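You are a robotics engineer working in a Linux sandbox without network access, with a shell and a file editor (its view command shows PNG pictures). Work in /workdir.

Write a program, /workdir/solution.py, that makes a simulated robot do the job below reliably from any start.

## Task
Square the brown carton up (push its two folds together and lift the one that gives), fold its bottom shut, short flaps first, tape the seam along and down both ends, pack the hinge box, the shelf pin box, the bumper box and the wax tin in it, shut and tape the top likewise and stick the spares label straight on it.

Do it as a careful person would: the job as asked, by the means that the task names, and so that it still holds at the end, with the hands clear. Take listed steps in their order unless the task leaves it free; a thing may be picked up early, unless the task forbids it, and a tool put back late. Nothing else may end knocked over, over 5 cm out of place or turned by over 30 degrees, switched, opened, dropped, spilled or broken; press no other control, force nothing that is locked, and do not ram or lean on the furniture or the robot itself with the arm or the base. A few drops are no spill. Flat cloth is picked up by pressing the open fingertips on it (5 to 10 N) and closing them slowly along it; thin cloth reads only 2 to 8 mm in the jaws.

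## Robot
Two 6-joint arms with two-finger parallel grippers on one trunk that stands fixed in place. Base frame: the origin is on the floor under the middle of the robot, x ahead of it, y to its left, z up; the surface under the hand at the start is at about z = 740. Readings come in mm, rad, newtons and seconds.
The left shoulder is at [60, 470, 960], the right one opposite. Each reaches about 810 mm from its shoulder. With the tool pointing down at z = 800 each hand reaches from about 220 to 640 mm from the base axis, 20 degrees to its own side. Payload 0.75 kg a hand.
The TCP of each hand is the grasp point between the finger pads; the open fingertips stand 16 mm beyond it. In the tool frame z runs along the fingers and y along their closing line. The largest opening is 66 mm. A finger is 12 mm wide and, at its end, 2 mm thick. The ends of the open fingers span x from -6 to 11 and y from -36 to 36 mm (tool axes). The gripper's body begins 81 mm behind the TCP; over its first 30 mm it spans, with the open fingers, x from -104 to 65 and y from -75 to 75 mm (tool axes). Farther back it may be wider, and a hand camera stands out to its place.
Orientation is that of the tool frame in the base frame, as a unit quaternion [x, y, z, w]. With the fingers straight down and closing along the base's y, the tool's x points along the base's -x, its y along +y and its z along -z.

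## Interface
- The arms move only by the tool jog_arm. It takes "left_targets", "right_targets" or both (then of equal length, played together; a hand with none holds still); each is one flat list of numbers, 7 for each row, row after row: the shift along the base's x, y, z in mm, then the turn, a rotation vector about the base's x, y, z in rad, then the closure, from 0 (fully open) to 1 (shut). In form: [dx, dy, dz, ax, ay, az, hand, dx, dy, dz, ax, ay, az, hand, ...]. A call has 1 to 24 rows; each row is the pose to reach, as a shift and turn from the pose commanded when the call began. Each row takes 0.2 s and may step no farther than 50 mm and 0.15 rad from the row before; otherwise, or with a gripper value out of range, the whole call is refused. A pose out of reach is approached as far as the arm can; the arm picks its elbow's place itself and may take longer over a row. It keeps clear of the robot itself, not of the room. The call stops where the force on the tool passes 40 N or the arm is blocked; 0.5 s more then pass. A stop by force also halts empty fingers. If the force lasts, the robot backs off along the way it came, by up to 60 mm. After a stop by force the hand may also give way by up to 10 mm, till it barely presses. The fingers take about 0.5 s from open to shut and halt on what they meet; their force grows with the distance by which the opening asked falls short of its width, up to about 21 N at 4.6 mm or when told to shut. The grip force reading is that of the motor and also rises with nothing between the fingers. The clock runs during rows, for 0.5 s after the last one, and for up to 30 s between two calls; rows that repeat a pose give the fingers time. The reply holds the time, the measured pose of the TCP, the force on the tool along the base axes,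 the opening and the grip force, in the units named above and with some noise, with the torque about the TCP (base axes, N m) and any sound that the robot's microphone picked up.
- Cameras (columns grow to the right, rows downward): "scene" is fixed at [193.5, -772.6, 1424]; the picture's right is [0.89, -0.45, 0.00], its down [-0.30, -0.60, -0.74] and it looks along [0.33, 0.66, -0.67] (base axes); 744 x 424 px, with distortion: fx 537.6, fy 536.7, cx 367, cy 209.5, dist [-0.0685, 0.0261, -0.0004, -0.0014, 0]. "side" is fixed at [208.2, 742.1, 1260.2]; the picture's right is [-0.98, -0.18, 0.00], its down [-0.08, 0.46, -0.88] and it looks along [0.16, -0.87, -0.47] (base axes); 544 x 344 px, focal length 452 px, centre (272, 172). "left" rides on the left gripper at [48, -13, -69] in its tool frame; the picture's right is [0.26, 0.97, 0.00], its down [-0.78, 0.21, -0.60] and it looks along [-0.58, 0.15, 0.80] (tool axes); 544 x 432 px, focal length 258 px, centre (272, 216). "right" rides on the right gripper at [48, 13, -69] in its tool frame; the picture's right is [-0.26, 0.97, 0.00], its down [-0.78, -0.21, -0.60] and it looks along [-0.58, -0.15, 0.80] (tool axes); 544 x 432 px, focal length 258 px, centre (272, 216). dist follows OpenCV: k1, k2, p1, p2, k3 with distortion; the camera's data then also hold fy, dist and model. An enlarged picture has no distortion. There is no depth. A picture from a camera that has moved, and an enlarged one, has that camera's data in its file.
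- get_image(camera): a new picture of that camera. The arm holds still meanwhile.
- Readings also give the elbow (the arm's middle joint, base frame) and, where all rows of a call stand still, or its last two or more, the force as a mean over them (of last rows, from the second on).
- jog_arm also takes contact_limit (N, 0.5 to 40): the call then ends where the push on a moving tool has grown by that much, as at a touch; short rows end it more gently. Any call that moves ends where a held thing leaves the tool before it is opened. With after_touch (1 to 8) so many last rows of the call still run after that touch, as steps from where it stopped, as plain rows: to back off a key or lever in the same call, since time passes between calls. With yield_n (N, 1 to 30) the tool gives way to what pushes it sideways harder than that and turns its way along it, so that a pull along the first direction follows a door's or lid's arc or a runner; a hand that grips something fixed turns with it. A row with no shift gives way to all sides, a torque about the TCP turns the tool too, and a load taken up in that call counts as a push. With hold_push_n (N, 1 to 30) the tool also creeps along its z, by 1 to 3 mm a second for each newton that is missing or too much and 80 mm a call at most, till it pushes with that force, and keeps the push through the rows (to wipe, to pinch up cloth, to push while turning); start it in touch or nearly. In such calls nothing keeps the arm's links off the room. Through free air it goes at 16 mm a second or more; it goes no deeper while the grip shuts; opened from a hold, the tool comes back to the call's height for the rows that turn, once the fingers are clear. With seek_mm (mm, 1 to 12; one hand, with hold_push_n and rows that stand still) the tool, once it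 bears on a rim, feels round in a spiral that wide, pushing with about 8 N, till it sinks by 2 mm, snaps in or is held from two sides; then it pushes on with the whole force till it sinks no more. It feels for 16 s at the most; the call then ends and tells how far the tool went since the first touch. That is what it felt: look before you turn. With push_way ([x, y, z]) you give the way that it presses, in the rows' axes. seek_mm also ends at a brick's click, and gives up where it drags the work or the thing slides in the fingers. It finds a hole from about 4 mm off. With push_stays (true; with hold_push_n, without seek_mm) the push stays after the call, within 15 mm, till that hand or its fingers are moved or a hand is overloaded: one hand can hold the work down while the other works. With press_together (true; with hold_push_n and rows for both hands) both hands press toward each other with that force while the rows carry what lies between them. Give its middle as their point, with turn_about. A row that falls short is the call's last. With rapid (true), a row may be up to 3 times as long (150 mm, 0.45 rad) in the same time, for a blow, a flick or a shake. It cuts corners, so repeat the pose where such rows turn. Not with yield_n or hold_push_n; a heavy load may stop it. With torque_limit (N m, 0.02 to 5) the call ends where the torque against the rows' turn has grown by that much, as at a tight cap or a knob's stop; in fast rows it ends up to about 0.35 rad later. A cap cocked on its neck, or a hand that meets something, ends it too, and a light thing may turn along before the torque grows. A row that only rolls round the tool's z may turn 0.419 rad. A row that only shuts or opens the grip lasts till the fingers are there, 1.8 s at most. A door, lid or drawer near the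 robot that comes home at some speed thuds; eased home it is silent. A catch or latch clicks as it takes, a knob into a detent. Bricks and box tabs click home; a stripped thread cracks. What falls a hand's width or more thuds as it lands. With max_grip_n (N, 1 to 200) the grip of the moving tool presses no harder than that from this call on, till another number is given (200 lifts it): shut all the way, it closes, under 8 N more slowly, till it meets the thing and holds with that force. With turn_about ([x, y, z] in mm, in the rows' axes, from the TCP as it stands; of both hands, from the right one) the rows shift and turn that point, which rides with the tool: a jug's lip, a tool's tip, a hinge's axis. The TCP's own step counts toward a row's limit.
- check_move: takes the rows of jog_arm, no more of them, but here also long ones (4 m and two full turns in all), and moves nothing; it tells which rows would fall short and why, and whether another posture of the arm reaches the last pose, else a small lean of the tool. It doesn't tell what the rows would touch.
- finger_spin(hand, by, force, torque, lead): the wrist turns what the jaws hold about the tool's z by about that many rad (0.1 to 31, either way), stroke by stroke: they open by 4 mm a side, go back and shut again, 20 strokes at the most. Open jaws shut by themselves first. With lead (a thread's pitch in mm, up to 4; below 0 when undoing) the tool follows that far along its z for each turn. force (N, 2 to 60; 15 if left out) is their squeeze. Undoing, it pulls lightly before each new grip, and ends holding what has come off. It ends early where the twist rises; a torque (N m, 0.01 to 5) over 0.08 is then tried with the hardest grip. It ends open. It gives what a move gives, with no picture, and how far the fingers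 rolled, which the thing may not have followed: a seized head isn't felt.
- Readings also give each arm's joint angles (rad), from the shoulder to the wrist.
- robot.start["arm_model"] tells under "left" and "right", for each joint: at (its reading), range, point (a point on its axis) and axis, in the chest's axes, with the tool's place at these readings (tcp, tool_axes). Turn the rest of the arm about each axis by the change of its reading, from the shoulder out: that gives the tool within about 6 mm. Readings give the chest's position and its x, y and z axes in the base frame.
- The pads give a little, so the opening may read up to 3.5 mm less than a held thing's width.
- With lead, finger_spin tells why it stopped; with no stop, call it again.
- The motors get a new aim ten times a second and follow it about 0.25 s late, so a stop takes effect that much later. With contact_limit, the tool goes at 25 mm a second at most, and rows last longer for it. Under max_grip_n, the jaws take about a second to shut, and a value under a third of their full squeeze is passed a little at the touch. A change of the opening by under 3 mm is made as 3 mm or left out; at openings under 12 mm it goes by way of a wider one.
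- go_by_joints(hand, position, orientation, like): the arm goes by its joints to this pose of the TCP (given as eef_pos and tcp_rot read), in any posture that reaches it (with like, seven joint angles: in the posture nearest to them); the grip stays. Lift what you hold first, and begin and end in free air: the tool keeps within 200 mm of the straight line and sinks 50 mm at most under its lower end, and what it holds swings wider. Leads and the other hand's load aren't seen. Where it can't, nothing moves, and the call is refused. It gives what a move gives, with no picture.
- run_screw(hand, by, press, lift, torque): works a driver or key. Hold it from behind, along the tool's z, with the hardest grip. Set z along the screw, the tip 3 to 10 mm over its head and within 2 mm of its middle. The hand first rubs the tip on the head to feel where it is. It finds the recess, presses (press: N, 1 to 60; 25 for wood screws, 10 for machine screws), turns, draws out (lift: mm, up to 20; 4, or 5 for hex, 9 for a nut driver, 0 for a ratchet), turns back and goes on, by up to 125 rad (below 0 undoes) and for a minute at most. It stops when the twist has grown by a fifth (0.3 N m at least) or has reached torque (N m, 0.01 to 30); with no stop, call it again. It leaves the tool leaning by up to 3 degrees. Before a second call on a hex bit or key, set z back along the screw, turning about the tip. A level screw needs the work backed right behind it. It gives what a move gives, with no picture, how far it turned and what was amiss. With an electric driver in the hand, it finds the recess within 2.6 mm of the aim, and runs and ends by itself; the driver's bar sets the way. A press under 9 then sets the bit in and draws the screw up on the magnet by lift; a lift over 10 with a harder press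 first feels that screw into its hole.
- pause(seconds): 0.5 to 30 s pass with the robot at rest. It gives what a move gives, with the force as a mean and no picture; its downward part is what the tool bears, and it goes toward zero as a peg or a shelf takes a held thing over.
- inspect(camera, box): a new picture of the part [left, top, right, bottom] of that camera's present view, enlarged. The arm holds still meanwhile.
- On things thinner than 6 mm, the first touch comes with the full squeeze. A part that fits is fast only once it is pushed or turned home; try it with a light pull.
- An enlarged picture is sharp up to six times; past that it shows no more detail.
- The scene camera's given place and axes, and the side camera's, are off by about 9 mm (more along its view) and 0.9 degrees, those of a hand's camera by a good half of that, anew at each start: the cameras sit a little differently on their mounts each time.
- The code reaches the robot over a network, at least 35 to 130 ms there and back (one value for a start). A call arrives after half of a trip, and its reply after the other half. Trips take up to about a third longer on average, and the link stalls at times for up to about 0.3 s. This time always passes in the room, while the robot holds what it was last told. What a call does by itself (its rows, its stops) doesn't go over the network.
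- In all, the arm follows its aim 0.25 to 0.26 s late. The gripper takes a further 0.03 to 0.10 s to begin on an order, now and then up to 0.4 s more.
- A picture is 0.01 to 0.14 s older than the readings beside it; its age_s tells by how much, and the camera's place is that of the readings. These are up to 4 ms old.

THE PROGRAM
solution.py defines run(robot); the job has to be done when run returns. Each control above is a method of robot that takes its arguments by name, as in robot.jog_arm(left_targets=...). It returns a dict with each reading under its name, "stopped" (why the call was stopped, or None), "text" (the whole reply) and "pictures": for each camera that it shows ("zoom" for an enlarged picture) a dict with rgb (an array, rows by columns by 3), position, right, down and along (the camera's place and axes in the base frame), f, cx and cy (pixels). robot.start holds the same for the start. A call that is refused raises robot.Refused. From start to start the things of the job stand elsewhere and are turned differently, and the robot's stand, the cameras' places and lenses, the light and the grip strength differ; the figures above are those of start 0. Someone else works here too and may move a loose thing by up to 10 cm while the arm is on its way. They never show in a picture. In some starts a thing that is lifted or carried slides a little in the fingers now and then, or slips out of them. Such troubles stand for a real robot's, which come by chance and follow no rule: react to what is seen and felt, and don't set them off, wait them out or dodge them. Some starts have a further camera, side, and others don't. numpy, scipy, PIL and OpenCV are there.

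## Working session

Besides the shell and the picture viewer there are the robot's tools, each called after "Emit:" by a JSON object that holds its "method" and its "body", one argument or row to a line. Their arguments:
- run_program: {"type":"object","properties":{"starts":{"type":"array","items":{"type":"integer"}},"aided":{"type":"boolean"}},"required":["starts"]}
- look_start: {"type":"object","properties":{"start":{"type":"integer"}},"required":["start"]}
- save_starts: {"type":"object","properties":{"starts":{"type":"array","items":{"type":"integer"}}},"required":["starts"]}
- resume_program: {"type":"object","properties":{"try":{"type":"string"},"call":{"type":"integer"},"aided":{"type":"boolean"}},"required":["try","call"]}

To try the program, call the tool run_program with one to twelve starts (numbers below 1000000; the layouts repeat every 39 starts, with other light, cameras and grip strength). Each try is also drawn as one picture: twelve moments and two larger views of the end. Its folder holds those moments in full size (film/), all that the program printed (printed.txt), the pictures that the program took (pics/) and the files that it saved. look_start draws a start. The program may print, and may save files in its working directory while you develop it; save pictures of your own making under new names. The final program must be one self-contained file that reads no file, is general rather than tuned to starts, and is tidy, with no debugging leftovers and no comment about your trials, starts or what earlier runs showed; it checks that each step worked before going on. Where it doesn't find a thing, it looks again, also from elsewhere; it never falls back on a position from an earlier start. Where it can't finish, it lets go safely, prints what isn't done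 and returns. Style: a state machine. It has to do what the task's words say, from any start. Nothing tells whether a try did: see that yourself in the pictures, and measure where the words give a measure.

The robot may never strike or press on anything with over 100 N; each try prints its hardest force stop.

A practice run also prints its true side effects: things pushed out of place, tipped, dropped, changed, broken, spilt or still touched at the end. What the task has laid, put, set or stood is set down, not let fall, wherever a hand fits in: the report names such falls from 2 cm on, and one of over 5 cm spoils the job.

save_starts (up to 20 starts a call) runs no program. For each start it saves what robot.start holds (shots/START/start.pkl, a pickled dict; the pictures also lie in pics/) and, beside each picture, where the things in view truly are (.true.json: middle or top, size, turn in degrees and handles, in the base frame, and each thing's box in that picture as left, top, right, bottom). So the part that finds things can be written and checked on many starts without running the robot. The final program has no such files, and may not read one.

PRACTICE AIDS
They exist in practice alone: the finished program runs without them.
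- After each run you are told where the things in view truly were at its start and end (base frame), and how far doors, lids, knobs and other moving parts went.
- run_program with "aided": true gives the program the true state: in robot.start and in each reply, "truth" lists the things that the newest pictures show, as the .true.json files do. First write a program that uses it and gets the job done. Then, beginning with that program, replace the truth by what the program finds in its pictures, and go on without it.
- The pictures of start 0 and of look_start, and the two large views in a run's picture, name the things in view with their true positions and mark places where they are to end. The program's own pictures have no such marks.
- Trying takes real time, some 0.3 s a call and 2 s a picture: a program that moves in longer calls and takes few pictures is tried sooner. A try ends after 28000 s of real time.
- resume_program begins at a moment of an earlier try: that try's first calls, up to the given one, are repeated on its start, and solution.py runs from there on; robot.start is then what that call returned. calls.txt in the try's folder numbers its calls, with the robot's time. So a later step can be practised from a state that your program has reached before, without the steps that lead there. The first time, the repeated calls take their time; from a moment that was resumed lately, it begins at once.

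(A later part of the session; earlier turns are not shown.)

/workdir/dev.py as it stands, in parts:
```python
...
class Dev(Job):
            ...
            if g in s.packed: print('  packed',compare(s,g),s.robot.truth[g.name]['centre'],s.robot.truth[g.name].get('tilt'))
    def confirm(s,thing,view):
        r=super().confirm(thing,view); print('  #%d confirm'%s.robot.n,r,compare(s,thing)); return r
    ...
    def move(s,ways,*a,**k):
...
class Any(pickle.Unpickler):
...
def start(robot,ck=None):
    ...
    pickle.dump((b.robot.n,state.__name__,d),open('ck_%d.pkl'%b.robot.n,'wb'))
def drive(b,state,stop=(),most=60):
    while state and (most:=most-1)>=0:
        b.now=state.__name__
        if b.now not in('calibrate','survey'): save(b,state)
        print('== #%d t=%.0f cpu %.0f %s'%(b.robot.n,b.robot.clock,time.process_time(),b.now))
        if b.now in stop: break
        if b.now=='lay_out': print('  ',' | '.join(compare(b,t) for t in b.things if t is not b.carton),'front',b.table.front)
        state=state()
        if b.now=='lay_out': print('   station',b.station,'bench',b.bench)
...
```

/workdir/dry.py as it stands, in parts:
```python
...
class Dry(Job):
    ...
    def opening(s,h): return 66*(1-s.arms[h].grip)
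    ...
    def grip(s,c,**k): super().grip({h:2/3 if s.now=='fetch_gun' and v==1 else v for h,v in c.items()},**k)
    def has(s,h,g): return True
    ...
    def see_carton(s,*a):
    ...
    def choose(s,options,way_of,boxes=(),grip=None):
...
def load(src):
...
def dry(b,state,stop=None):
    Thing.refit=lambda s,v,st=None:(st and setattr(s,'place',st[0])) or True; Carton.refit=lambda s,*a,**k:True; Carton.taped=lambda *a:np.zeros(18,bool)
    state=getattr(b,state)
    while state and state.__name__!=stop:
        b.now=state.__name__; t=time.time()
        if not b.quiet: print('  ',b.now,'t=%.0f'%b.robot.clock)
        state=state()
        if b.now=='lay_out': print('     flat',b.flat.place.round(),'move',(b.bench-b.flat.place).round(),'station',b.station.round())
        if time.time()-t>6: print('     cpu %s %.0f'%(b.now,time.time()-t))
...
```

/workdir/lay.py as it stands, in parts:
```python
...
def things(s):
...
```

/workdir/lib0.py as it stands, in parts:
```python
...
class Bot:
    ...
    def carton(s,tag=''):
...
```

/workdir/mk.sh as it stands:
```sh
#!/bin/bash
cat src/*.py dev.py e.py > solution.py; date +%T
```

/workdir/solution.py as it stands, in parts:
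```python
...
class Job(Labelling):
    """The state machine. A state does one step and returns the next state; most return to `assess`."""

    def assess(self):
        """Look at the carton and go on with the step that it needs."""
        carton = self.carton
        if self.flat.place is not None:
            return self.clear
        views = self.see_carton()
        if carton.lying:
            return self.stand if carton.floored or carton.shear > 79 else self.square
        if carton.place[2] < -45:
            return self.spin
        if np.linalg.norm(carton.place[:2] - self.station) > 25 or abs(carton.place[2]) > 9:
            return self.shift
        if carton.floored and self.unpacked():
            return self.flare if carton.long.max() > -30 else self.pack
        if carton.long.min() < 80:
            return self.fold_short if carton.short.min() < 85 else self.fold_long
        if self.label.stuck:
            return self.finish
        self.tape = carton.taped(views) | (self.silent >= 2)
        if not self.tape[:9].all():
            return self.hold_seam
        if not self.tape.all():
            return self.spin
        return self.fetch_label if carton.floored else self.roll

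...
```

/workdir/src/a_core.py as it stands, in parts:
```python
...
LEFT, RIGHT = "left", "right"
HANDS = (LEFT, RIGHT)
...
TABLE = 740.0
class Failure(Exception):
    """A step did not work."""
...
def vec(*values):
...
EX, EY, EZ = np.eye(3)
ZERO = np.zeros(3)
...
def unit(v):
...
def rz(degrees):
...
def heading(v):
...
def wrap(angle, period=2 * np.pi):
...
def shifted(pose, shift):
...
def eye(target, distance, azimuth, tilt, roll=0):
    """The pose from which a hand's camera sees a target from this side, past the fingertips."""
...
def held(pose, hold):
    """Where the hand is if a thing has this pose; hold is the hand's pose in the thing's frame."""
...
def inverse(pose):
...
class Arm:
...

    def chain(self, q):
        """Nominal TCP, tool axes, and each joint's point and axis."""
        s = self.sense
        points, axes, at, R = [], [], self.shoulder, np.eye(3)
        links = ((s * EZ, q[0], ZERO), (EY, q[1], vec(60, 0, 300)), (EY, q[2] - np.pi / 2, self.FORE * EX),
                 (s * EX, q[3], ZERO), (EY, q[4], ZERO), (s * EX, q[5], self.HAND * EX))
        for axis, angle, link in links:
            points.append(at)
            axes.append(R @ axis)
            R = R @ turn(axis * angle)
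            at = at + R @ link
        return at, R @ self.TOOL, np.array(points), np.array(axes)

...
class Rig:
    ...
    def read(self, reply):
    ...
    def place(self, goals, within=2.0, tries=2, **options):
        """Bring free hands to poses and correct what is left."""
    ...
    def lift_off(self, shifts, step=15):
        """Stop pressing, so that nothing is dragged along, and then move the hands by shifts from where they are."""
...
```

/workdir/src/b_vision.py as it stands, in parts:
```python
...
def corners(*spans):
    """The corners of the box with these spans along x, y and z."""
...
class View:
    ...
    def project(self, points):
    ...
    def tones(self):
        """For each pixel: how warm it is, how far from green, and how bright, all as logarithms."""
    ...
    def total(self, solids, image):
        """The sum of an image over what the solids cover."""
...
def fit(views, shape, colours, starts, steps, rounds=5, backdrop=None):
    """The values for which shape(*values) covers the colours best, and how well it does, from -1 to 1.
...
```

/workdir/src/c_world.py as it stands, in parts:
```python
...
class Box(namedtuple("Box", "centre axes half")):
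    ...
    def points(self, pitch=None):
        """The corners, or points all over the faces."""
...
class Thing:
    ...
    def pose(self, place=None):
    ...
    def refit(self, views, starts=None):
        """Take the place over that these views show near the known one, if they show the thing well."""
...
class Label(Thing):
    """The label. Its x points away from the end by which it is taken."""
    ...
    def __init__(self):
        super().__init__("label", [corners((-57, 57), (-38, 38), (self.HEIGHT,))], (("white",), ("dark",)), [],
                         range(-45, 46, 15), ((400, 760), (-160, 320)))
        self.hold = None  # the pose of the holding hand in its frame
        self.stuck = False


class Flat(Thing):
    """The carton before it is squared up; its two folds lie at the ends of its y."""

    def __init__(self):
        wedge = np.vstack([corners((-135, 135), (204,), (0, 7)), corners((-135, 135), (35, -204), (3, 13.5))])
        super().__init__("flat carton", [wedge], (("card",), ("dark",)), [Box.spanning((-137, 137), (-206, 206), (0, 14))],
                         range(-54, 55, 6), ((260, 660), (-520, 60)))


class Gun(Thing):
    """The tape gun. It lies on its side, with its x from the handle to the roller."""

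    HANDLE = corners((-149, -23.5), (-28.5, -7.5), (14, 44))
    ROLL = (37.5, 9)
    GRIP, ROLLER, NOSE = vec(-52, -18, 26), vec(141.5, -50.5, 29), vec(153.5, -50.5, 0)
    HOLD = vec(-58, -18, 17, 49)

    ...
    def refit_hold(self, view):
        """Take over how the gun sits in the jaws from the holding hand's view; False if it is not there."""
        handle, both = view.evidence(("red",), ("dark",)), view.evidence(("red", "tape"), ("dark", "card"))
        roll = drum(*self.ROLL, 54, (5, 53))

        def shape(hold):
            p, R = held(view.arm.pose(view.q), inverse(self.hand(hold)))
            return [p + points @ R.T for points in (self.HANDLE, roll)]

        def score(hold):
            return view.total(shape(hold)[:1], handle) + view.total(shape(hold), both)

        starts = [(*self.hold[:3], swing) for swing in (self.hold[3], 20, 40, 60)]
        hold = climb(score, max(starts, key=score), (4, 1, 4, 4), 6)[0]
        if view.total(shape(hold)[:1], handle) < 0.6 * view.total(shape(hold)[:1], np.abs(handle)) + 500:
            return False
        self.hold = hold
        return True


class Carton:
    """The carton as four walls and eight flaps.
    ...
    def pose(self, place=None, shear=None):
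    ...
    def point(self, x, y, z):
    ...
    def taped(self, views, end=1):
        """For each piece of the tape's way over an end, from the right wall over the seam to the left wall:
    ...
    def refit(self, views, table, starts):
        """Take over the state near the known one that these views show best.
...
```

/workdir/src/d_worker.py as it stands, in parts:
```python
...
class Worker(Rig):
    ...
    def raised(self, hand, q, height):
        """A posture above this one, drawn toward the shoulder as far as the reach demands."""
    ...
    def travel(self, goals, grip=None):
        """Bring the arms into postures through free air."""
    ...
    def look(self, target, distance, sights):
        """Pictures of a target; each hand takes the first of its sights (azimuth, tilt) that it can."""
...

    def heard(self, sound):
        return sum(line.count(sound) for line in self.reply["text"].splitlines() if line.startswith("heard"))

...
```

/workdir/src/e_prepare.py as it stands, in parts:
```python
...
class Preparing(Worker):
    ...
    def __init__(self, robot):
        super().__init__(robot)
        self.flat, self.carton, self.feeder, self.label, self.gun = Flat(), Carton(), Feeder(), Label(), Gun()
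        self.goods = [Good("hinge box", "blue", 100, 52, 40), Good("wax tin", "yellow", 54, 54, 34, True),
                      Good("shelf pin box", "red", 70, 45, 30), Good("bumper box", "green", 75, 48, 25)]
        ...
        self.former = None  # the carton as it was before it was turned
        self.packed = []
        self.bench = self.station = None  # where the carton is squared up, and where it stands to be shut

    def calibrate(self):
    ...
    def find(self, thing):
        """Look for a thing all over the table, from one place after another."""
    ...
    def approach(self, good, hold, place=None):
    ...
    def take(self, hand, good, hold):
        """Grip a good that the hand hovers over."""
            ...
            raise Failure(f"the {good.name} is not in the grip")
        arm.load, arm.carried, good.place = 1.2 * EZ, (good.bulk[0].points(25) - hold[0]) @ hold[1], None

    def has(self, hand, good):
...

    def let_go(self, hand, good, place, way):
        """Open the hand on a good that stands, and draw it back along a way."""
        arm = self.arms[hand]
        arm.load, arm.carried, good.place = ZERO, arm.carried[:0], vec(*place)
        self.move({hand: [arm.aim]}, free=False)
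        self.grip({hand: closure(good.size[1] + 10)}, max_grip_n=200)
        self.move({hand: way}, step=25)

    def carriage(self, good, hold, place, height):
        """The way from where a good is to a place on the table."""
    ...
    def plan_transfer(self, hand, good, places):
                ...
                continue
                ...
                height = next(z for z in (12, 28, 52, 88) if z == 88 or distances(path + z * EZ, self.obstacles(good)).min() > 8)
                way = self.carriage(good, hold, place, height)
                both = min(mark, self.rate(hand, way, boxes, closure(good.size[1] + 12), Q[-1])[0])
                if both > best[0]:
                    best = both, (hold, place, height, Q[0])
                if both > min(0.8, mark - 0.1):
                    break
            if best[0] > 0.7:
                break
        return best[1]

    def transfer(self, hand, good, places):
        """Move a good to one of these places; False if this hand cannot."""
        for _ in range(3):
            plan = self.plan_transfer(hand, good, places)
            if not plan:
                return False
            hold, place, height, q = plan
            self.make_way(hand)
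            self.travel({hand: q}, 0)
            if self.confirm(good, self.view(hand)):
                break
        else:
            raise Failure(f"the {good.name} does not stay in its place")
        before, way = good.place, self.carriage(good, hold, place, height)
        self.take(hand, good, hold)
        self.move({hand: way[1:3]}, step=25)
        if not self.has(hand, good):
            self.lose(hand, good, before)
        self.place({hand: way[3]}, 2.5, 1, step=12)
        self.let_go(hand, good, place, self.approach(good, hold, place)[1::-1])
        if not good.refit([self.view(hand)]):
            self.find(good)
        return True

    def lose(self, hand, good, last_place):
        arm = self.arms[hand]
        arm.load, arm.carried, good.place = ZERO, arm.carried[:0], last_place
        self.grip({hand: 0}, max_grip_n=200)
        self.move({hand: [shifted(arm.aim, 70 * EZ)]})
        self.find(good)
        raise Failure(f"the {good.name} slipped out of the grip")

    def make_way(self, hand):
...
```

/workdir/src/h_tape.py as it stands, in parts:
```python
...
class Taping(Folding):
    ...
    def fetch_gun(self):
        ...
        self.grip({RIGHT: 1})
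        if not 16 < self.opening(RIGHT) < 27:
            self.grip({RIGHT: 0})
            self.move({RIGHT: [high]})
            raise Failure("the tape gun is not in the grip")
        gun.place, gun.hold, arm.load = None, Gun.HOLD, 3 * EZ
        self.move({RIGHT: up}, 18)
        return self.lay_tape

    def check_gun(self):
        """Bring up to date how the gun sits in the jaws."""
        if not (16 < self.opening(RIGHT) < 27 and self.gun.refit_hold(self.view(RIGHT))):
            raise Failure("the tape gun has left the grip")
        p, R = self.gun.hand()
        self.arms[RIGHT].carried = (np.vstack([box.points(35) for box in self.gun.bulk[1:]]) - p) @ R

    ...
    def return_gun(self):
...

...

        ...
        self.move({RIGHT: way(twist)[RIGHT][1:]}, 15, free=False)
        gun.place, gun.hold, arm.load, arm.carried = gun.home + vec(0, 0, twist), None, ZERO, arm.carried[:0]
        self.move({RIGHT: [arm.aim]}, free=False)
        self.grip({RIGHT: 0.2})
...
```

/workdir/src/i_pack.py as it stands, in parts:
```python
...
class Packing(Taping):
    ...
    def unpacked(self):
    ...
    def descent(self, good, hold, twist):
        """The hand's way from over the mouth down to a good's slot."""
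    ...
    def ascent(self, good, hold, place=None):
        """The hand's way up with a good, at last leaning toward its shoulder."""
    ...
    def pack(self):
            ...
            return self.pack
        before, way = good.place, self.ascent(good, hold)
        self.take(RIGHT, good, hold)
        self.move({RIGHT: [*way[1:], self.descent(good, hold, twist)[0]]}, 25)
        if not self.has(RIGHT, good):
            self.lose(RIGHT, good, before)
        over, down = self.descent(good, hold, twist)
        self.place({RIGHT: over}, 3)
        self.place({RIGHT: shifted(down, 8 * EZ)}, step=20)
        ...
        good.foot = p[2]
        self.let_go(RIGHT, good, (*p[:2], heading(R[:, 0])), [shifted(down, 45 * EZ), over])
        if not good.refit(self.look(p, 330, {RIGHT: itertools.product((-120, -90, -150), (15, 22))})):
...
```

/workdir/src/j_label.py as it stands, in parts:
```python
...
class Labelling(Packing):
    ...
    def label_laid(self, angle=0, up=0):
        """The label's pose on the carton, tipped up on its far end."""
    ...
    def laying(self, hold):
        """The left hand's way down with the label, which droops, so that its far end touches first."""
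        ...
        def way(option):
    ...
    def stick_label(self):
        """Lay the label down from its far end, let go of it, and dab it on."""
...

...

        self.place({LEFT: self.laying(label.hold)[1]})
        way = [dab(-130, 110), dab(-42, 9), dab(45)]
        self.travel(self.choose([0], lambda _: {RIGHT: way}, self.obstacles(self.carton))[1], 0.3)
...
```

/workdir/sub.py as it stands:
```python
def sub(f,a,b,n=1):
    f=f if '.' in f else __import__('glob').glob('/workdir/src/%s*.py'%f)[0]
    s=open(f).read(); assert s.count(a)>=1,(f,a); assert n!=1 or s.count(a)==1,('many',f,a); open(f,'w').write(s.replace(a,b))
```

```bash
cd /workdir && python3 mont.py v/a.png 2 1.3 runs/105_start0/top_{486,496,542,558}.png; cat > t1.py <<'E'
import sys; sys.argv=['x']
exec(open('/workdir/dry.py').read())
np.set_printoptions(precision=2)
for f in ('102_start0/see_481','105_start0/see_486','105_start0/see_496','105_start0/see_542','105_start0/see_558'):
    views,(c,fo),table,tr=Any(open(f'/workdir/runs/{f}.pkl','rb')).load()
    c.refit(views,table,[c.place]); axes=c.pose()[1]; print(f)
    for view in views:
        T=view.tones()-view.arm.table_tone; shown=(~view.hidden).astype(np.float32)
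        for i in (0,1,2,15,16,17):
            y,z=c.PIECES[i]; normal,along=np.sign(y)*axes[:,1],axes[:,2]
            patch=c.point(0,y,52.5+z)+corners((-12,12),(-3,3))@[axes[:,0],along]
            if unit(view.at-patch[0])@normal>.3:
                P=[[patch+x*axes[:,0]] for x in (0,-45,45)]; A=[view.total(p,shown) for p in P]
                print('  ',view.arm.hand,i,[np.array([view.total(p,np.ascontiguousarray(T[...,k])*shown)/a for p,a in zip(P,A)]) for k in range(3)],view.rgb[tuple(view.project(patch.mean(0)).astype(int)[::-1])])
E
python3 t1.py
```

```text
102_start0/see_481
   left 15 [array([0.79, 0.52, 0.54]), array([0.09, 0.13, 0.1 ]), array([-0.81, -0.74, -0.75])] [85 52 22]
   left 16 [array([0.77, 0.56, 0.55]), array([0.1 , 0.12, 0.09]), array([-0.81, -0.81, -0.75])] [83 51 22]
   left 17 [array([0.75, 0.57, 0.56]), array([0.1 , 0.12, 0.1 ]), array([-0.79, -0.85, -0.76])] [82 51 23]
   right 0 [array([0.42, 0.41, 0.37]), array([0.15, 0.16, 0.15]), array([-0.38, -0.48, -0.29])] [112  86  56]
   right 1 [array([0.38, 0.41, 0.37]), array([0.15, 0.17, 0.15]), array([-0.37, -0.48, -0.27])] [108  84  57]
   right 2 [array([0.37, 0.42, 0.35]), array([0.16, 0.17, 0.16]), array([-0.36, -0.5 , -0.26])] [110  86  59]
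105_start0/see_486
   left 15 [array([0.66, 0.52, 0.53]), array([0.11, 0.12, 0.09]), array([-0.77, -0.72, -0.78])] [81 54 27]
   left 16 [array([0.63, 0.56, 0.54]), array([0.12, 0.09, 0.08]), array([-0.76, -0.78, -0.8 ])] [81 55 28]
   left 17 [array([0.62, 0.56, 0.54]), array([0.12, 0.09, 0.08]), array([-0.75, -0.81, -0.8 ])] [80 53 27]
   right 0 [array([0.44, 0.41, 0.35]), array([0.14, 0.15, 0.15]), array([-0.32, -0.4 , -0.22])] [121  90  54]
   right 1 [array([0.37, 0.41, 0.35]), array([0.14, 0.15, 0.16]), array([-0.3, -0.4, -0.2])] [112  88  59]
   right 2 [array([0.36, 0.41, 0.33]), array([0.15, 0.15, 0.16]), array([-0.27, -0.41, -0.18])] [118  94  64]
105_start0/see_496
   left 15 [array([0.64, 0.54, 0.54]), array([0.12, 0.11, 0.08]), array([-0.78, -0.8 , -0.83])] [79 52 27]
   left 16 [array([0.6 , 0.58, 0.55]), array([0.12, 0.09, 0.07]), array([-0.76, -0.84, -0.84])] [77 52 26]
   left 17 [array([0.59, 0.58, 0.54]), array([0.12, 0.09, 0.07]), array([-0.76, -0.86, -0.83])] [79 54 29]
   right 0 [array([0.36, 0.33, 0.32]), array([0.18, 0.2 , 0.16]), array([-0.38, -0.46, -0.34])] [108  84  59]
   right 1 [array([0.31, 0.32, 0.3 ]), array([0.19, 0.2 , 0.18]), array([-0.34, -0.42, -0.25])] [111  89  66]
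   right 2 [array([0.3 , 0.31, 0.3 ]), array([0.2 , 0.2 , 0.19]), array([-0.32, -0.42, -0.24])] [113  90  68]
105_start0/see_542
   left 15 [array([0.64, 0.55, 0.54]), array([0.13, 0.11, 0.08]), array([-0.76, -0.78, -0.81])] [79 52 25]
   left 16 [array([0.6 , 0.59, 0.55]), array([0.13, 0.09, 0.07]), array([-0.74, -0.82, -0.81])] [80 55 28]
   left 17 [array([0.59, 0.59, 0.56]), array([0.13, 0.09, 0.07]), array([-0.73, -0.84, -0.82])] [80 56 30]
   right 0 [array([0.59, 0.32, 0.31]), array([0.11, 0.2 , 0.18]), array([-0.54, -0.46, -0.33])] [103  73  39]
   right 1 [array([0.6 , 0.32, 0.31]), array([0.11, 0.2 , 0.18]), array([-0.55, -0.44, -0.3 ])] [103  72  39]
   right 2 [array([0.63, 0.31, 0.3 ]), array([0.1 , 0.2 , 0.18]), array([-0.56, -0.44, -0.28])] [104  72  38]
105_start0/see_558
   left 15 [array([0.67, 0.52, 0.54]), array([0.11, 0.12, 0.09]), array([-0.89, -0.85, -0.92])] [70 45 23]
   left 16 [array([0.63, 0.56, 0.53]), array([0.12, 0.09, 0.08]), array([-0.9 , -0.91, -0.9 ])] [70 47 24]
   left 17 [array([0.62, 0.56, 0.55]), array([0.12, 0.09, 0.07]), array([-0.88, -0.93, -0.92])] [70 47 24]
   right 0 [array([0.53, 0.45, 0.41]), array([0.13, 0.13, 0.14]), array([-0.45, -0.58, -0.41])] [111  80  47]
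   right 1 [array([0.54, 0.44, 0.4 ]), array([0.13, 0.13, 0.14]), array([-0.46, -0.57, -0.39])] [111  80  46]
   right 2 [array([0.57, 0.42, 0.38]), array([0.13, 0.15, 0.15]), array([-0.47, -0.52, -0.37])] [113  81  47]
```

View /workdir/v/a.png

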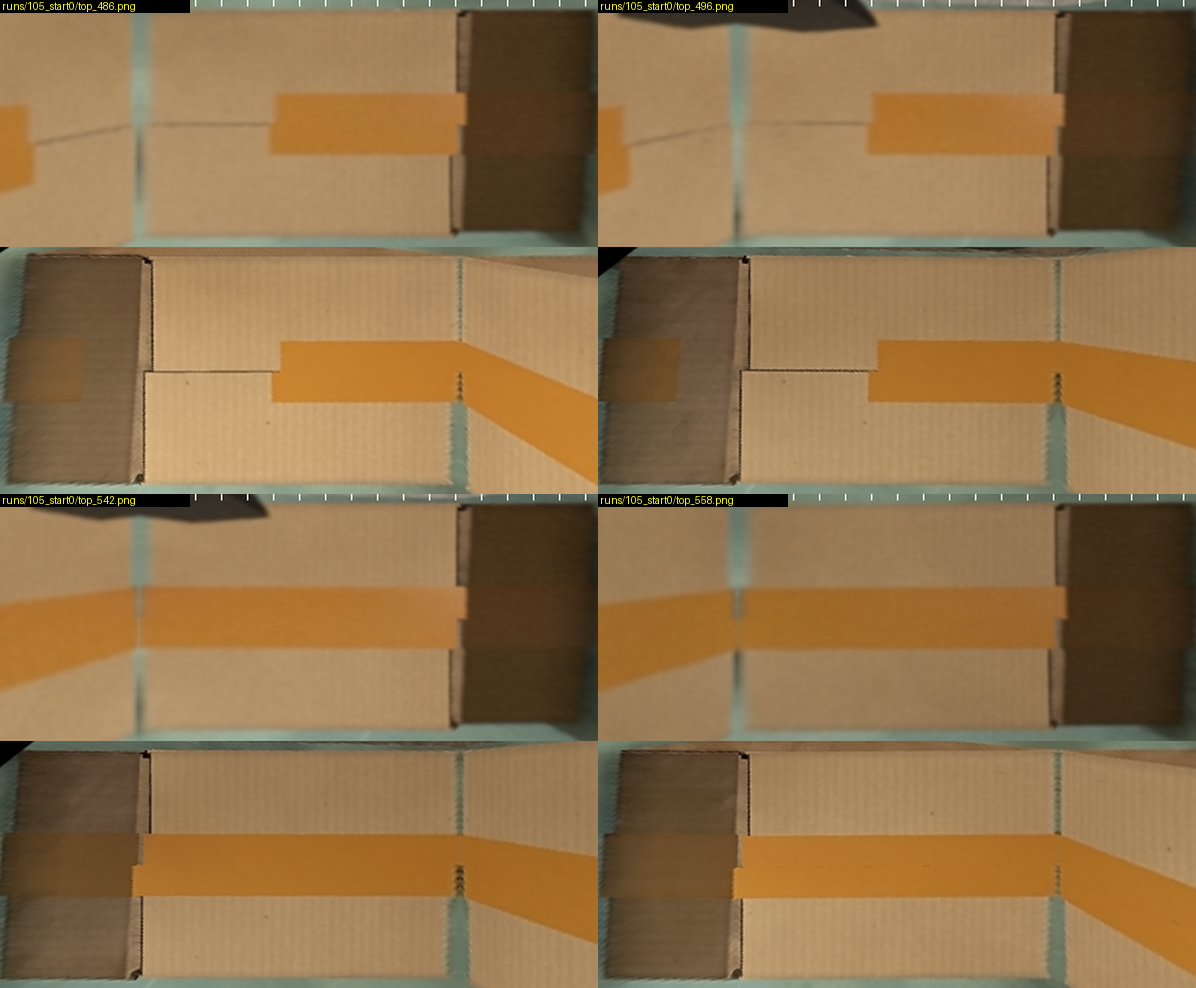

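```bash
cd /workdir && python3 - <<'E'
from sub import sub
sub('e_','''        self.silent = np.zeros(len(Carton.PIECES))  # how often the roller pressed a piece and no tape came off''','''        self.pressed = np.zeros(len(Carton.PIECES))  # from 2 on, a piece counts as taped even if it does not look so''')
sub('h_','''                    forces = [f for f in forces if f >= force - 2]
                    break
            else:
                self.silent[i] += 1
''','''                    forces = [f for f in forces if f >= force - 2]
                    self.pressed[i] += Carton.PIECES[i][1] != 0  # on a wall in the shade, the sound tells more than the look
                    break
            self.pressed[i] += 1
''')
sub('g_','self.silent[:]','self.pressed[:]')
sub('f_','self.silent = self.silent[::-1]','self.pressed = self.pressed[::-1]')
sub('z_','self.silent >= 2','self.pressed >= 2')
sub('z_','''        if np.linalg.norm(carton.place[:2] - self.station) > 25 or abs(carton.place[2]) > 9:
''','''        if (np.abs(carton.place - (*self.station, 0)) > (16, 16, 6)).any() and self.failures["shift"] < 2:
''')
sub('f_','''for mark, guess in zip(marks, fits)]
''','''for mark, guess in zip(marks, fits)]
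                marks[0] += 0.08
''')
E
cat > e.py <<'E'
def run(robot):
    b,s=start(robot,('105_start0',542)); Dev.VERBOSE=('fetch_label','stick_label')
    drive(b,b.fetch_label,stop=('finish',),most=3)
E
./mk.sh
```

```text
13:47:13
```

Emit:
{"method": "resume_program", "body": {
  "try": "105_start0",
  "call": 542,
  "aided": true
}}

```text
start 0: the program ran to its end; ended at 1106 s after 36 calls; force stops 0; side effects: none; picture: runs/106_start0/film.png
truly, at the start (base frame, mm): brown carton middle [460.0, -98.0, 742.0], turned -90.0 degrees; hinge box middle [367.0, 90.0, 760.0], turned -70.0 degrees; brown carton inside top [415.0, -98.0, 828.0], turned -90.0 degrees; shelf pin box middle [328.0, 222.0, 755.0], turned 138.0 degrees; bumper box middle [453.0, 215.0, 752.0], turned 140.0 degrees; wax tin middle [465.0, 92.0, 757.0], turned -99.0 degrees; spares label middle [605.0, 142.0, 815.0], turned -90.0 degrees; brown carton back bottom flap middle [366.0, -268.0, 752.0], turned to 0.0 degrees (shut 90.0, open 0.0); brown carton front bottom flap middle [366.0, -98.0, 742.0], turned to 0.0 degrees (shut 90.0, open 0.0); brown carton back wall middle [460.0, -268.0, 752.0], turned to 178.0 degrees (shut 90.0, open 0.0); brown carton left bottom flap middle [370.0, -63.0, 749.0], turned to 0.0 degrees (shut 90.0, open 0.0); brown carton right bottom flap middle [370.0, -303.0, 745.0], turned to -0.0 degrees (shut 90.0, open 0.0); brown carton left wall middle [460.0, -63.0, 749.0], turned to 2.0 degrees (shut 90.0, open 0.0); brown carton right wall middle [460.0, -303.0, 745.0], turned to 2.0 degrees (shut 90.0, open 0.0); brown carton back top flap middle [554.0, -268.0, 752.0], turned to 0.0 degrees (shut 90.0, open 0.0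); brown carton front top flap middle [554.0, -98.0, 742.0], turned to 0.0 degrees (shut 90.0, open 0.0)
truly, at the end (base frame, mm): brown carton middle [464.0, -162.0, 792.0], turned -89.0 degrees; spares label middle [335.0, -158.0, 846.0], turned -179.0 degrees; brown carton left top flap middle [374.0, -82.0, 837.0], turned to 92.6 degrees (shut 90.0, open 0.0); brown carton right top flap middle [380.0, -239.0, 837.0], turned to 92.7 degrees (shut 90.0, open 0.0); brown carton left wall middle [375.0, -39.0, 792.0], turned to 91.9 degrees (shut 90.0, open 0.0); brown carton right wall middle [379.0, -283.0, 792.0], turned to 91.9 degrees (shut 90.0, open 0.0); brown carton back top flap middle [334.0, -159.0, 843.0], turned to 89.5 degrees (shut 90.0, open 0.0); brown carton front top flap middle [421.0, -163.0, 843.0], turned to 90.0 degrees (shut 90.0, open 0.0); brown carton back wall middle [291.0, -159.0, 792.0], turned to 88.1 degrees (shut 90.0, open 0.0); red tape gun middle [476.0, -529.0, 769.0], turned 11.0 degrees; label feeder middle [631.0, 142.0, 777.0], turned -90.0 degrees; packing tape roll middle [460.0, -693.0, 764.0], turned 90.0 degrees
truly, parts that move: brown carton back bottom flap turns from 90 (shut) to 0 (open) degrees: 0 at the start, 0 to 0 on the way, 0 at the end; brown carton front bottom flap turns from 90 (shut) to 0 (open) degrees: 0 at the start, 0 to 90 on the way, 90 at the end; brown carton back wall turns from 90 (shut) to 0 (open) degrees: 178 at the start, 88.1 to 178 on the way, 88.1 at the end; brown carton left bottom flap turns from 90 (shut) to 0 (open) degrees: 0 at the start, 0 to 0 on the way, 0 at the end; brown carton right bottom flap turns from 90 (shut) to 0 (open) degrees: -0 at the start, -0 to -0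 on the way, -0 at the end; brown carton left wall turns from 90 (shut) to 0 (open) degrees: 2 at the start, 2 to 91.9 on the way, 91.9 at the end; brown carton right wall turns from 90 (shut) to 0 (open) degrees: 2 at the start, 2 to 91.9 on the way, 91.9 at the end; brown carton back top flap turns from 90 (shut) to 0 (open) degrees: 0 at the start, 0 to 89.6 on the way, 89.5 at the end
== #542 t=0 cpu 0 fetch_label
  #549  l[509, 146, 826] F[-2, 3, 4] c[377, -160, 792] y0.9 btf=90 ftf=90 ltf=93 lw=92 rtf=93 
  #550  l[548, 146, 818] F[-4, 4, 3] c[377, -160, 792] y0.9 btf=90 ftf=90 ltf=93 lw=92 rtf=93 
  #551  l[548, 146, 818] F[4, -4, -4] c[377, -160, 792] y0.9 btf=90 ftf=90 ltf=93 lw=92 rtf=93 
  #552  l[544, 145, 816] F[5, -4, -6] c[377, -160, 792] y0.9 btf=90 ftf=90 ltf=93 lw=92 rtf=93 
  #554  l[534, 144, 843] F[4, -4, -6] c[377, -160, 792] y0.9 btf=90 ftf=90 ltf=93 lw=92 rtf=93 
  #555  l[488, 146, 950] F[4, -4, -3] c[377, -160, 792] y0.9 btf=90 ftf=90 ltf=93 lw=92 rtf=93 
  #556  l[339, -113, 975] F[-5, 6, 0] c[377, -160, 792] y0.9 btf=90 ftf=90 ltf=93 lw=92 rtf=93 
== #556 t=1069 cpu 1 stick_label
  #557  l[333, -112, 925] F[1, 0, 2] c[377, -160, 792] y0.9 btf=90 ftf=90 ltf=93 lw=92 rtf=93 
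  #558  l[335, -114, 928] F[-2, 4, 3] c[377, -160, 792] y0.9 btf=90 ftf=90 ltf=93 lw=92 rtf=93 
  #559  l[335, -111, 925] F[2, -2, 0] c[377, -160, 792] y0.9 btf=90 ftf=90 ltf=93 lw=92 rtf=93 
  #561  l[335, -94, 858] F[-4, 6, 8] c[377, -161, 792] y0.9 btf=90 ftf=90 ltf=93 lw=92 rtf=93 
  #562  r[338, -193, 879] F[-4, -3, 2] c[377, -161, 792] y0.9 btf=90 ftf=90 ltf=93 lw=92 rtf=93 
  #563  r[340, -194, 866] F[-3, -3, 14] c[377, -161, 792] y0.9 btf=90 ftf=90 ltf=93 lw=92 rtf=93 
  #564  r[339, -167, 865] F[-1, -3, 10] c[377, -161, 792] y0.9 btf=90 ftf=90 ltf=93 lw=92 rtf=93 
  #565  l[332, -68, 862] F[4, -6, -1] c[377, -161, 792] y0.9 btf=90 ftf=90 ltf=93 lw=92 rtf=93 
  #566  l[331, 27, 928] F[4, -4, -4] c[377, -161, 792] y0.9 btf=90 ftf=90 ltf=93 lw=92 rtf=93 
  #567  r[339, -168, 872] F[0, 0, -4] c[377, -161, 792] y0.9 btf=90 ftf=90 ltf=93 lw=92 rtf=93 
  #568  r[338, -143, 865] F[-2, -4, 11] c[377, -161, 792] y0.9 btf=90 ftf=90 ltf=93 lw=92 rtf=93 
  #569  r[339, -142, 871] F[2, 0, -4] c[377, -161, 792] y0.9 btf=90 ftf=90 ltf=93 lw=92 rtf=93 
  #570  r[337, -122, 865] F[-3, -4, 12] c[377, -161, 792] y0.9 btf=90 ftf=90 ltf=93 lw=92 rtf=93 
  #571  r[338, -123, 871] F[2, 1, -3] c[377, -161, 792] y0.9 btf=90 ftf=90 ltf=93 lw=92 rtf=93 
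  #572  r[337, -104, 865] F[-1, -3, 9] c[377, -160, 792] y0.9 btf=90 ftf=90 ltf=93 lw=92 rtf=93 
  #573  r[341, -253, 974] F[4, 3, 0] c[377, -161, 792] y0.9 btf=90 ftf=90 ltf=93 lw=92 rtf=93 
== #573 t=1100 cpu 1 assess
   taped ################..
  #578 seen [ 382.  -158.     1.8] sh 90 [90. 90.] [90. 88.] [0.89] | true c[377, -161, 792] y0.9 btf=90 ftf=90 ltf=93 lw=92 rtf=93
```

```bash
cd /workdir; ls runs/106_start0/pics/*.png; python3 mont.py v/b.png 2 1 runs/106_start0/pics/5*.png runs/106_start0/pics/6*.png 2>&1 | tail -1; ls runs/106_start0/film
```

```text
runs/106_start0/pics/609_right.png
runs/106_start0/pics/613_left.png
runs/106_start0/pics/645_left.png
runs/106_start0/pics/646_right.png
FileNotFoundError: [Errno 2] No such file or directory: 'runs/106_start0/pics/5*.png'
00_904s.png
01_904s.png
02_956s.png
03_956s.png
04_956s.png
05_1007s.png
06_1007s.png
07_1061s.png
08_1061s.png
09_1061s.png
10_1106s.png
11_1106s.png
```

View /workdir/runs/106_start0/film.png

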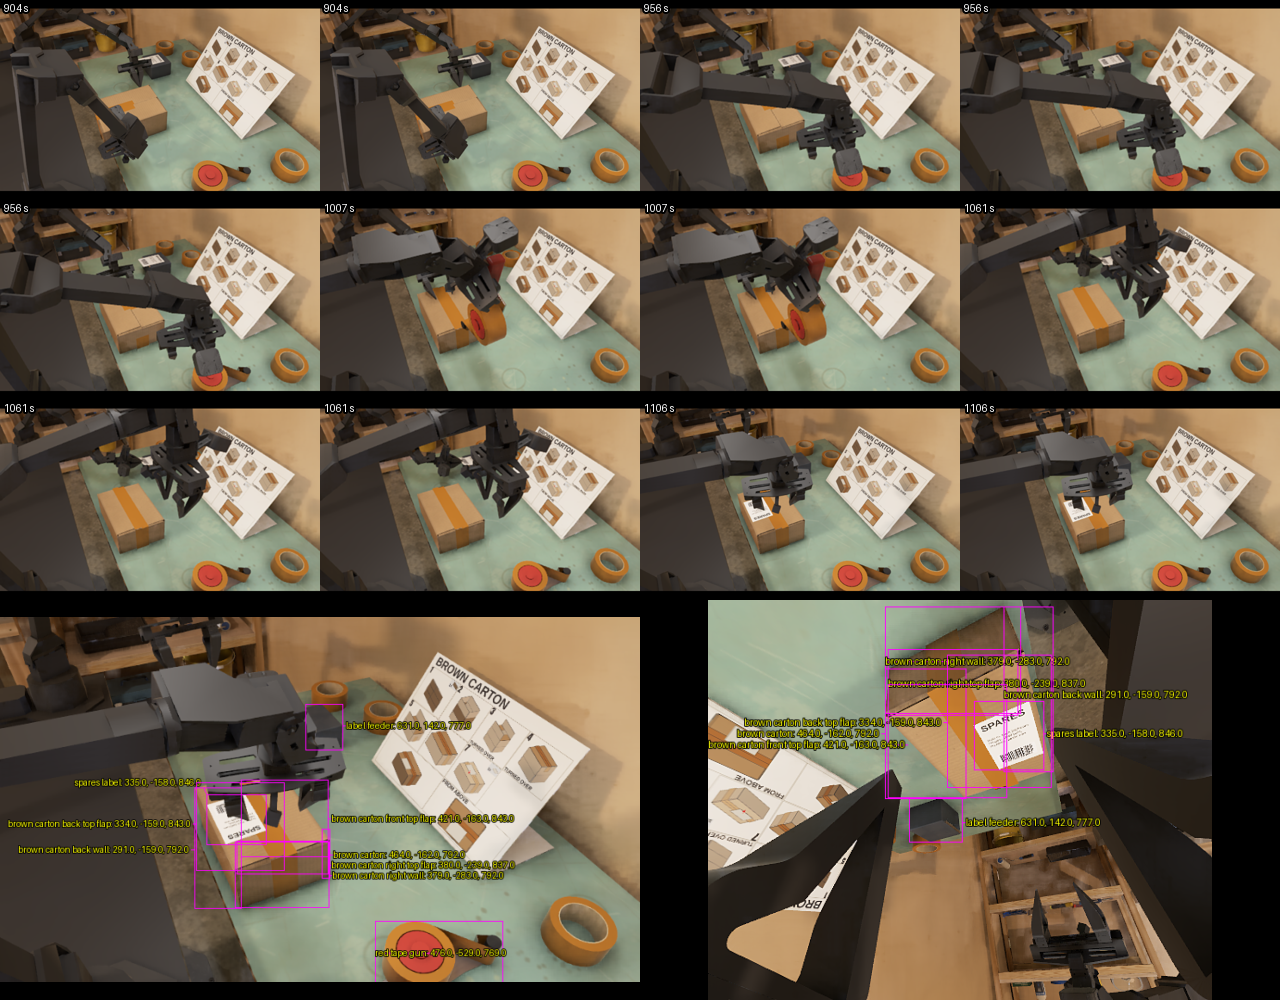

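```bash
cd /workdir && cat > src/z_job.py <<'E'


# --------------------------------------------------------------------- the job

class Job(Labelling):
    """The state machine. A state does one step and returns the next state; most return to `assess`."""

    MOST_STEPS, MOST_FAILURES = 170, 5

    def work(self):
        state = self.calibrate
        for _ in range(self.MOST_STEPS):
            state = self.step(state)
            if state is None:
                return
            if max(self.failures.values(), default=0) >= self.MOST_FAILURES:
                break
        self.give_up()

    def step(self, state):
        try:
            return state()
        except (Failure, self.robot.Refused) as failure:
            print(f"{state.__name__}: {failure}")
            self.failures[state.__name__] += 1
            return self.recover

    def assess(self):
        """Look at the carton and go on with the step that it needs."""
        carton = self.carton
        if self.bench is None:
            return self.lay_out
        if self.flat.place is not None:
            return self.clear
        views = self.see_carton()
        if carton.lying:
            return self.stand if carton.floored or carton.shear > 79 else self.square
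        if carton.place[2] < -45:
            return self.spin
        if self.label.stuck:
            return self.finish
        if (np.abs(carton.place - (*self.station, 0)) > (16, 16, 6)).any() and self.failures["shift"] < 2:
            return self.shift
        if carton.floored and self.unpacked():
            return self.flare if carton.long.max() > -30 else self.pack
        if carton.long.min() < 78:
            return self.fold_short if carton.short.min() < 85 else self.fold_long
        self.tape = carton.taped(views) | (self.pressed >= 2)
        if not self.tape[:9].all():
            return self.hold_seam
        if not self.tape.all():
            return self.spin
        return self.fetch_label if carton.floored else self.roll

    def recover(self):
        """After a failure: put down what the hands hold, take them out of the work, and go on from what is to be seen."""
        if self.views or self.table is None:
            return self.calibrate
        if self.gun.hold is not None:
            self.withdraw(RIGHT)
            return self.return_gun
        if self.label.hold is not None:
            self.withdraw(RIGHT)
            return self.stick_label
        if self.carrying:
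            self.put_back()
        self.grip(dict.fromkeys(HANDS, 0.6), max_grip_n=200)
        for h in HANDS:
            self.withdraw(h)
        return self.assess

    def finish(self):
        """Make sure that the label lies on the carton, and take the hands away."""
        skew = self.label_skew()
        self.park(*HANDS)
        print(f"The carton is packed, taped and labelled; the label is {abs(skew):.0f} degrees off the seam.")

    def give_up(self):
        """Put down what can be put down, take the hands away, and say what is left."""
        def park():
            self.park(*HANDS)

        if self.step(self.recover) == self.return_gun:
            self.step(self.return_gun)
        self.step(park)
        carton = self.carton
        done = {"squaring the carton up": carton.place is not None and carton.shear > 79,
                "shutting and taping the bottom": carton.floored or self.tape.all(),
                **{f"packing the {good.name}": good in self.packed for good in self.goods},
                "shutting and taping the top": not self.unpacked() and carton.long.min() > 78 and self.tape.all(),
                "sticking the label on": False}
        print("Not done:", ", ".join(step for step in done if not done[step]))


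def run(robot):
    Job(robot).work()
E
python3 - <<'E'
from sub import sub
sub('d_','''    def heard(self, sound):''','''    def withdraw(self, hand):
        """Take a hand straight up, if it is down among the things."""
        arm = self.arms[hand]
        height = TABLE + 260 - arm.pose()[0][2]
        if height > 0:
            self.lift_off({hand: []})
            self.move({hand: [arm.pose(self.raised(hand, arm.q, min(height, 130)))]}, 20)

    def heard(self, sound):''')
sub('e_','''        self.packed = []
''','''        self.packed = []
        self.carrying = None  # the hand, the good, the hold, and where the good was taken
''')
sub('e_','''        arm.load, arm.carried, good.place = 1.2 * EZ, (good.bulk[0].points(25) - hold[0]) @ hold[1], None
''','''        arm.load, arm.carried = 1.2 * EZ, (good.bulk[0].points(25) - hold[0]) @ hold[1]
        self.carrying, good.place = (hand, good, hold, good.place), None
''')
sub('e_','''    def let_go(self, hand, good, place, way):
        """Open the hand on a good that stands, and draw it back along a way."""
        arm = self.arms[hand]
        arm.load, arm.carried, good.place = ZERO, arm.carried[:0], vec(*place)
        self.move({hand: [arm.aim]}, free=False)
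''','''    def carry(self, way, step):
        """Move the hand that holds a good, and make sure that it still does."""
        hand, good, _, origin = self.carrying
        self.move({hand: way}, step)
        if not self.has(hand, good):
            self.arms[hand].unload()
            self.carrying, good.place = None, origin
            self.grip({hand: 0}, max_grip_n=200)
            self.withdraw(hand)
            self.find(good)
            raise Failure(f"the {good.name} slipped out of the grip")

    def let_go(self, place, way):
        """Open the hand on its good, which stands at a place, and draw it back along a way."""
        hand, good, *_ = self.carrying
        self.arms[hand].unload()
        self.carrying, good.place = None, vec(*place)
        self.move({hand: [self.arms[hand].aim]}, free=False)
''')
sub('e_','''        before, way = good.place, self.carriage(good, hold, place, height)
        self.take(hand, good, hold)
        self.move({hand: way[1:3]}, step=25)
        if not self.has(hand, good):
            self.lose(hand, good, before)
        self.place({hand: way[3]}, 2.5, 1, step=12)
        self.let_go(hand, good, place, self.approach(good, hold, place)[1::-1])
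        if not good.refit([self.view(hand)]):
            self.find(good)
        return True

    def lose(self, hand, good, last_place):
        arm = self.arms[hand]
        arm.load, arm.carried, good.place = ZERO, arm.carried[:0], last_place
        self.grip({hand: 0}, max_grip_n=200)
        self.move({hand: [shifted(arm.aim, 70 * EZ)]})
        self.find(good)
        raise Failure(f"the {good.name} slipped out of the grip")
''','''        way = self.carriage(good, hold, place, height)
        self.take(hand, good, hold)
        self.carry(way[1:3], 25)
        self.set_down(place)
        return True

    def set_down(self, place):
        hand, good, hold, _ = self.carrying
        *away, down = self.approach(good, hold, place)
        self.place({hand: down}, 2.5, 1, step=12)
        self.let_go(place, away[::-1])
        if not good.refit([self.view(hand)]):
            self.find(good)

    def put_back(self):
        """Take the good that is being carried back to where it was."""
        hand, good, hold, origin = self.carrying
        self.withdraw(hand)
        self.travel(self.choose([0], lambda _: {hand: self.approach(good, hold, origin)})[1])
        self.carry(self.approach(good, hold, origin)[1:2], 25)
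        self.set_down(origin)
''')
sub('a_','''    def chain(self, q):''','''    def unload(self):
        self.load, self.carried = ZERO, np.zeros((0, 3))

    def chain(self, q):''')
sub('i_','''        before, way = good.place, self.ascent(good, hold)
        self.take(RIGHT, good, hold)
        self.move({RIGHT: [*way[1:], self.descent(good, hold, twist)[0]]}, 25)
        if not self.has(RIGHT, good):
            self.lose(RIGHT, good, before)
        over, down = self.descent(good, hold, twist)
''','''        way, (over, down) = self.ascent(good, hold), self.descent(good, hold, twist)
        self.take(RIGHT, good, hold)
        self.carry([*way[1:], over], 25)
''')
sub('i_','''self.let_go(RIGHT, good, (*p[:2]''','''self.let_go((*p[:2]''')
sub('h_','''        if not (16 < self.opening(RIGHT) < 27 and self.gun.refit_hold(self.view(RIGHT))):
            raise Failure("the tape gun has left the grip")
''','''        if not 16 < self.opening(RIGHT) < 27:
            self.arms[RIGHT].unload()
            self.gun.place, self.gun.hold = self.gun.home, None
            self.grip({RIGHT: 0})
            raise Failure("the tape gun has left the grip")
        self.gun.refit_hold(self.view(RIGHT))
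''')
sub('h_','''        gun.place, gun.hold, arm.load, arm.carried = gun.home + vec(0, 0, twist), None, ZERO, arm.carried[:0]
''','''        gun.place, gun.hold = gun.home + vec(0, 0, twist), None
        arm.unload()
''')
sub('c_','''from the holding hand's view; False if it is not there."""''','''from the holding hand's view, if that shows it well."""''')
sub('c_','''        if view.total(shape(hold)[:1], handle) < 0.6 * view.total(shape(hold)[:1], np.abs(handle)) + 500:
            return False
        self.hold = hold
        return True
''','''        if view.total(shape(hold)[:1], handle) > 0.6 * view.total(shape(hold)[:1], np.abs(handle)) + 500:
            self.hold = hold
''')
# label
sub('c_','''        self.stuck = False
''','''        self.stuck = False

    def refit_hold(self, views, hand):
        """Take over how the label sits in the jaws of a hand with this pose; False if it is not there."""
        def pinch(x, y, yaw):
            return held(held((vec(x - 44, y, 0), rz(yaw)), (vec(44, 0, 0), np.eye(3))), (ZERO, np.eye(3)))

        def shape(x, y, yaw, droop):
            p, R = held(held(hand, inverse(self.hold)), pinch(x, y, yaw))
            bends = np.radians(droop * vec(0, 0.5, 0.85, 1))
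            spine = np.cumsum([vec(-57, 0, 0), *(vec(13, 34, 34, 33) * [np.cos(bends), 0 * bends, -np.sin(bends)]).T], axis=0)
            return [p + (spine[i:i + 2, None] + np.outer((-38, 38), EY)).reshape(-1, 3) @ R.T for i in range(4)]

        values, quality = fit(views, shape, self.colours, corners((0,), (0,), (0,), (0, 15, 30)), (4, 4, 4, 6))
        self.debug = values, quality
        if quality > 0.45:
            self.hold = held(inverse(pinch(*values[:3])), self.hold)
        return quality > 0.45
''')
sub('c_','''            return held(held((vec(x - 44, y, 0), rz(yaw)), (vec(44, 0, 0), np.eye(3))), (ZERO, np.eye(3)))''','''            return vec(x - 44, y, 0) + rz(yaw) @ vec(44, 0, 0), rz(yaw)''')
sub('j_','''        self.place({LEFT: self.laying(label.hold)[1]})
''','''        self.place({LEFT: self.laying(label.hold)[0]})
        views = self.look(self.label_laid(36, 60)[0], 260, {RIGHT: itertools.product((-90, -110, -70), (30, 38, 46))})
        if not label.refit_hold(views, self.pose(LEFT)):
            label.hold = None
            raise Failure("the label is not in the grip")
        self.place({LEFT: self.laying(label.hold)[1]})
''')
open('src/j_label.py','a').write('''
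    def label_skew(self):
        """How far the label on the carton is turned from the seam."""
        label, (p, R) = self.label, self.label_laid()
        label.foot = p[2] - Label.HEIGHT
        if not label.refit(self.look(p, 280, {RIGHT: itertools.product((-90, -120), (20, 30))}), [(*p[:2], heading(R[:, 0]))]):
            raise Failure("the label does not show on the carton")
        return wrap(label.place[2] - heading(R[:, 0]), 180)
''')
sub('dev.py','''        state=state()
''','''        state=b.step(state) if catch else state()
        if max(b.failures.values(),default=0)>=b.MOST_FAILURES: b.give_up(); break
''')
sub('dev.py','def drive(b,state,stop=(),most=60):','def drive(b,state,stop=(),most=110,catch=True):')
sub('dev.py','''    def confirm(s,thing,view):''','''    def stick_label(s):
        try: return super().stick_label()
        finally: print('  label in hand',getattr(s.label,'debug',0),s.robot.truth.get('spares label'))
    def confirm(s,thing,view):''')
sub('dry.py','''Carton.taped=lambda *a:np.zeros(18,bool)''','''Carton.taped=lambda *a:np.zeros(18,bool); Label.refit_hold=lambda *a:True''')
E
python3 dry.py 0,17 -q | cut -c1-150
cat > e.py <<'E'
def run(robot):
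    b,s=start(robot,('106_start0',556))
    drive(b,s,most=4)
E
./mk.sh
```

```text
===== 0
     flat [ 463. -180.    0.] move [0. 0. 0.] station [ 383. -150.]
     square 0.67 (-25, 30, 1, (0, 25))
     square 0.65 (8, 30, 1, (0, 25))
     pack shelf pin box 0.95 [0.5, 0.44, 0.5, 0.44, 0.48] pitch 17
The carton is packed, taped and labelled; the label is 0 degrees off the seam.
===== 17
     flat [ 387. -220.  -23.] move [0. 0. 0.] station [ 350. -150.]
     square 0.97 (-10, 0, 1, (20, 25))
     square 0.96 (-10, 0, 1, (20, 25))
     pack shelf pin box 0.96 [0.49, 0.44, 0.49, 0.44, 0.48] pitch 0
The carton is packed, taped and labelled; the label is 0 degrees off the seam.
13:54:37
```

Emit:
{"method": "resume_program", "body": {
  "try": "106_start0",
  "call": 556,
  "aided": true
}}

```text
start 0: the program ran to its end; ended at 1112 s after 26 calls; force stops 0; side effects: none; picture: runs/107_start0/film.png
truly, at the start (base frame, mm): brown carton middle [460.0, -98.0, 742.0], turned -90.0 degrees; hinge box middle [367.0, 90.0, 760.0], turned -70.0 degrees; brown carton inside top [415.0, -98.0, 828.0], turned -90.0 degrees; shelf pin box middle [328.0, 222.0, 755.0], turned 138.0 degrees; bumper box middle [453.0, 215.0, 752.0], turned 140.0 degrees; wax tin middle [465.0, 92.0, 757.0], turned -99.0 degrees; spares label middle [605.0, 142.0, 815.0], turned -90.0 degrees; brown carton back bottom flap middle [366.0, -268.0, 752.0], turned to 0.0 degrees (shut 90.0, open 0.0); brown carton front bottom flap middle [366.0, -98.0, 742.0], turned to 0.0 degrees (shut 90.0, open 0.0); brown carton back wall middle [460.0, -268.0, 752.0], turned to 178.0 degrees (shut 90.0, open 0.0); brown carton left bottom flap middle [370.0, -63.0, 749.0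], turned to 0.0 degrees (shut 90.0, open 0.0); brown carton right bottom flap middle [370.0, -303.0, 745.0], turned to -0.0 degrees (shut 90.0, open 0.0); brown carton left wall middle [460.0, -63.0, 749.0], turned to 2.0 degrees (shut 90.0, open 0.0); brown carton right wall middle [460.0, -303.0, 745.0], turned to 2.0 degrees (shut 90.0, open 0.0); brown carton back top flap middle [554.0, -268.0, 752.0], turned to 0.0 degrees (shut 90.0, open 0.0); brown carton front top flap middle [554.0, -98.0, 742.0], turned to 0.0 degrees (shut 90.0, open 0.0)
truly, at the end (base frame, mm): brown carton middle [464.0, -162.0, 792.0], turned -89.0 degrees; spares label middle [334.0, -155.0, 845.0], turned -179.0 degrees; brown carton right top flap middle [380.0, -240.0, 837.0], turned to 92.7 degrees (shut 90.0, open 0.0); red tape gun middle [476.0, -529.0, 769.0], turned 11.0 degrees; brown carton right wall middle [380.0, -283.0, 792.0], turned to 91.9 degrees (shut 90.0, open 0.0); brown carton front top flap middle [421.0, -163.0, 843.0], turned to 90.0 degrees (shut 90.0, open 0.0); packing tape roll middle [460.0, -693.0, 764.0], turned 90.0 degrees; brown carton back top flap middle [334.0, -159.0, 843.0], turned to 89.5 degrees (shut 90.0, open 0.0)
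truly, parts that move: brown carton back bottom flap turns from 90 (shut) to 0 (open) degrees: 0 at the start, 0 to 0 on the way, 0 at the end; brown carton front bottom flap turns from 90 (shut) to 0 (open) degrees: 0 at the start, 0 to 0 on the way, 0 at the end; brown carton back wall turns from 90 (shut) to 0 (open) degrees: 178 at the start, 88.1 to 178 on the way, 88.1 at the end; brown carton left bottom flap turns from 90 (shut) to 0 (open) degrees: 0 at the start, 0 to 0 on the way, 0 at the end; brown carton right bottom flap turns from 90 (shut) to 0 (open) degrees: -0 at the start, -0 to -0 on the way, -0 at the end; brown carton left wall turns from 90 (shut) to 0 (open) degrees: 2 at the start, 2 to 91.9 on the way, 91.9 at the end; brown carton right wall turns from 90 (shut) to 0 (open) degrees: 2 at the start, 2 to 91.9 on the way, 91.9 at the end; brown carton back top flap turns from 90 (shut) to 0 (open) degrees: 0 at the start, 0 to 89.6 on the way, 89.5 at the end
== #556 t=0 cpu 0 stick_label
  label in hand (array([ 3. , -0.5,  0. , 35.2]), 0.976521137135928) {'name': 'spares label', 'centre': [334.0, -155.0, 845.0], 'size': [76.0, 114.0, 0.0], 'yaw': -179.0, 'tilt': 0, 'foot_top_z': [845.0, 846.0]}
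== #574 t=1101 cpu 1 assess
   taped ###############...
  #579 seen [ 381.5 -158.5    1.8] sh 90 [90. 90.] [88. 88.] [0.88] | true c[378, -161, 792] y1.2 btf=90 ftf=90 ltf=93 lw=92 rtf=93
== #579 t=1107 cpu 1 finish
The carton is packed, taped and labelled; the label is 0 degrees off the seam.
```

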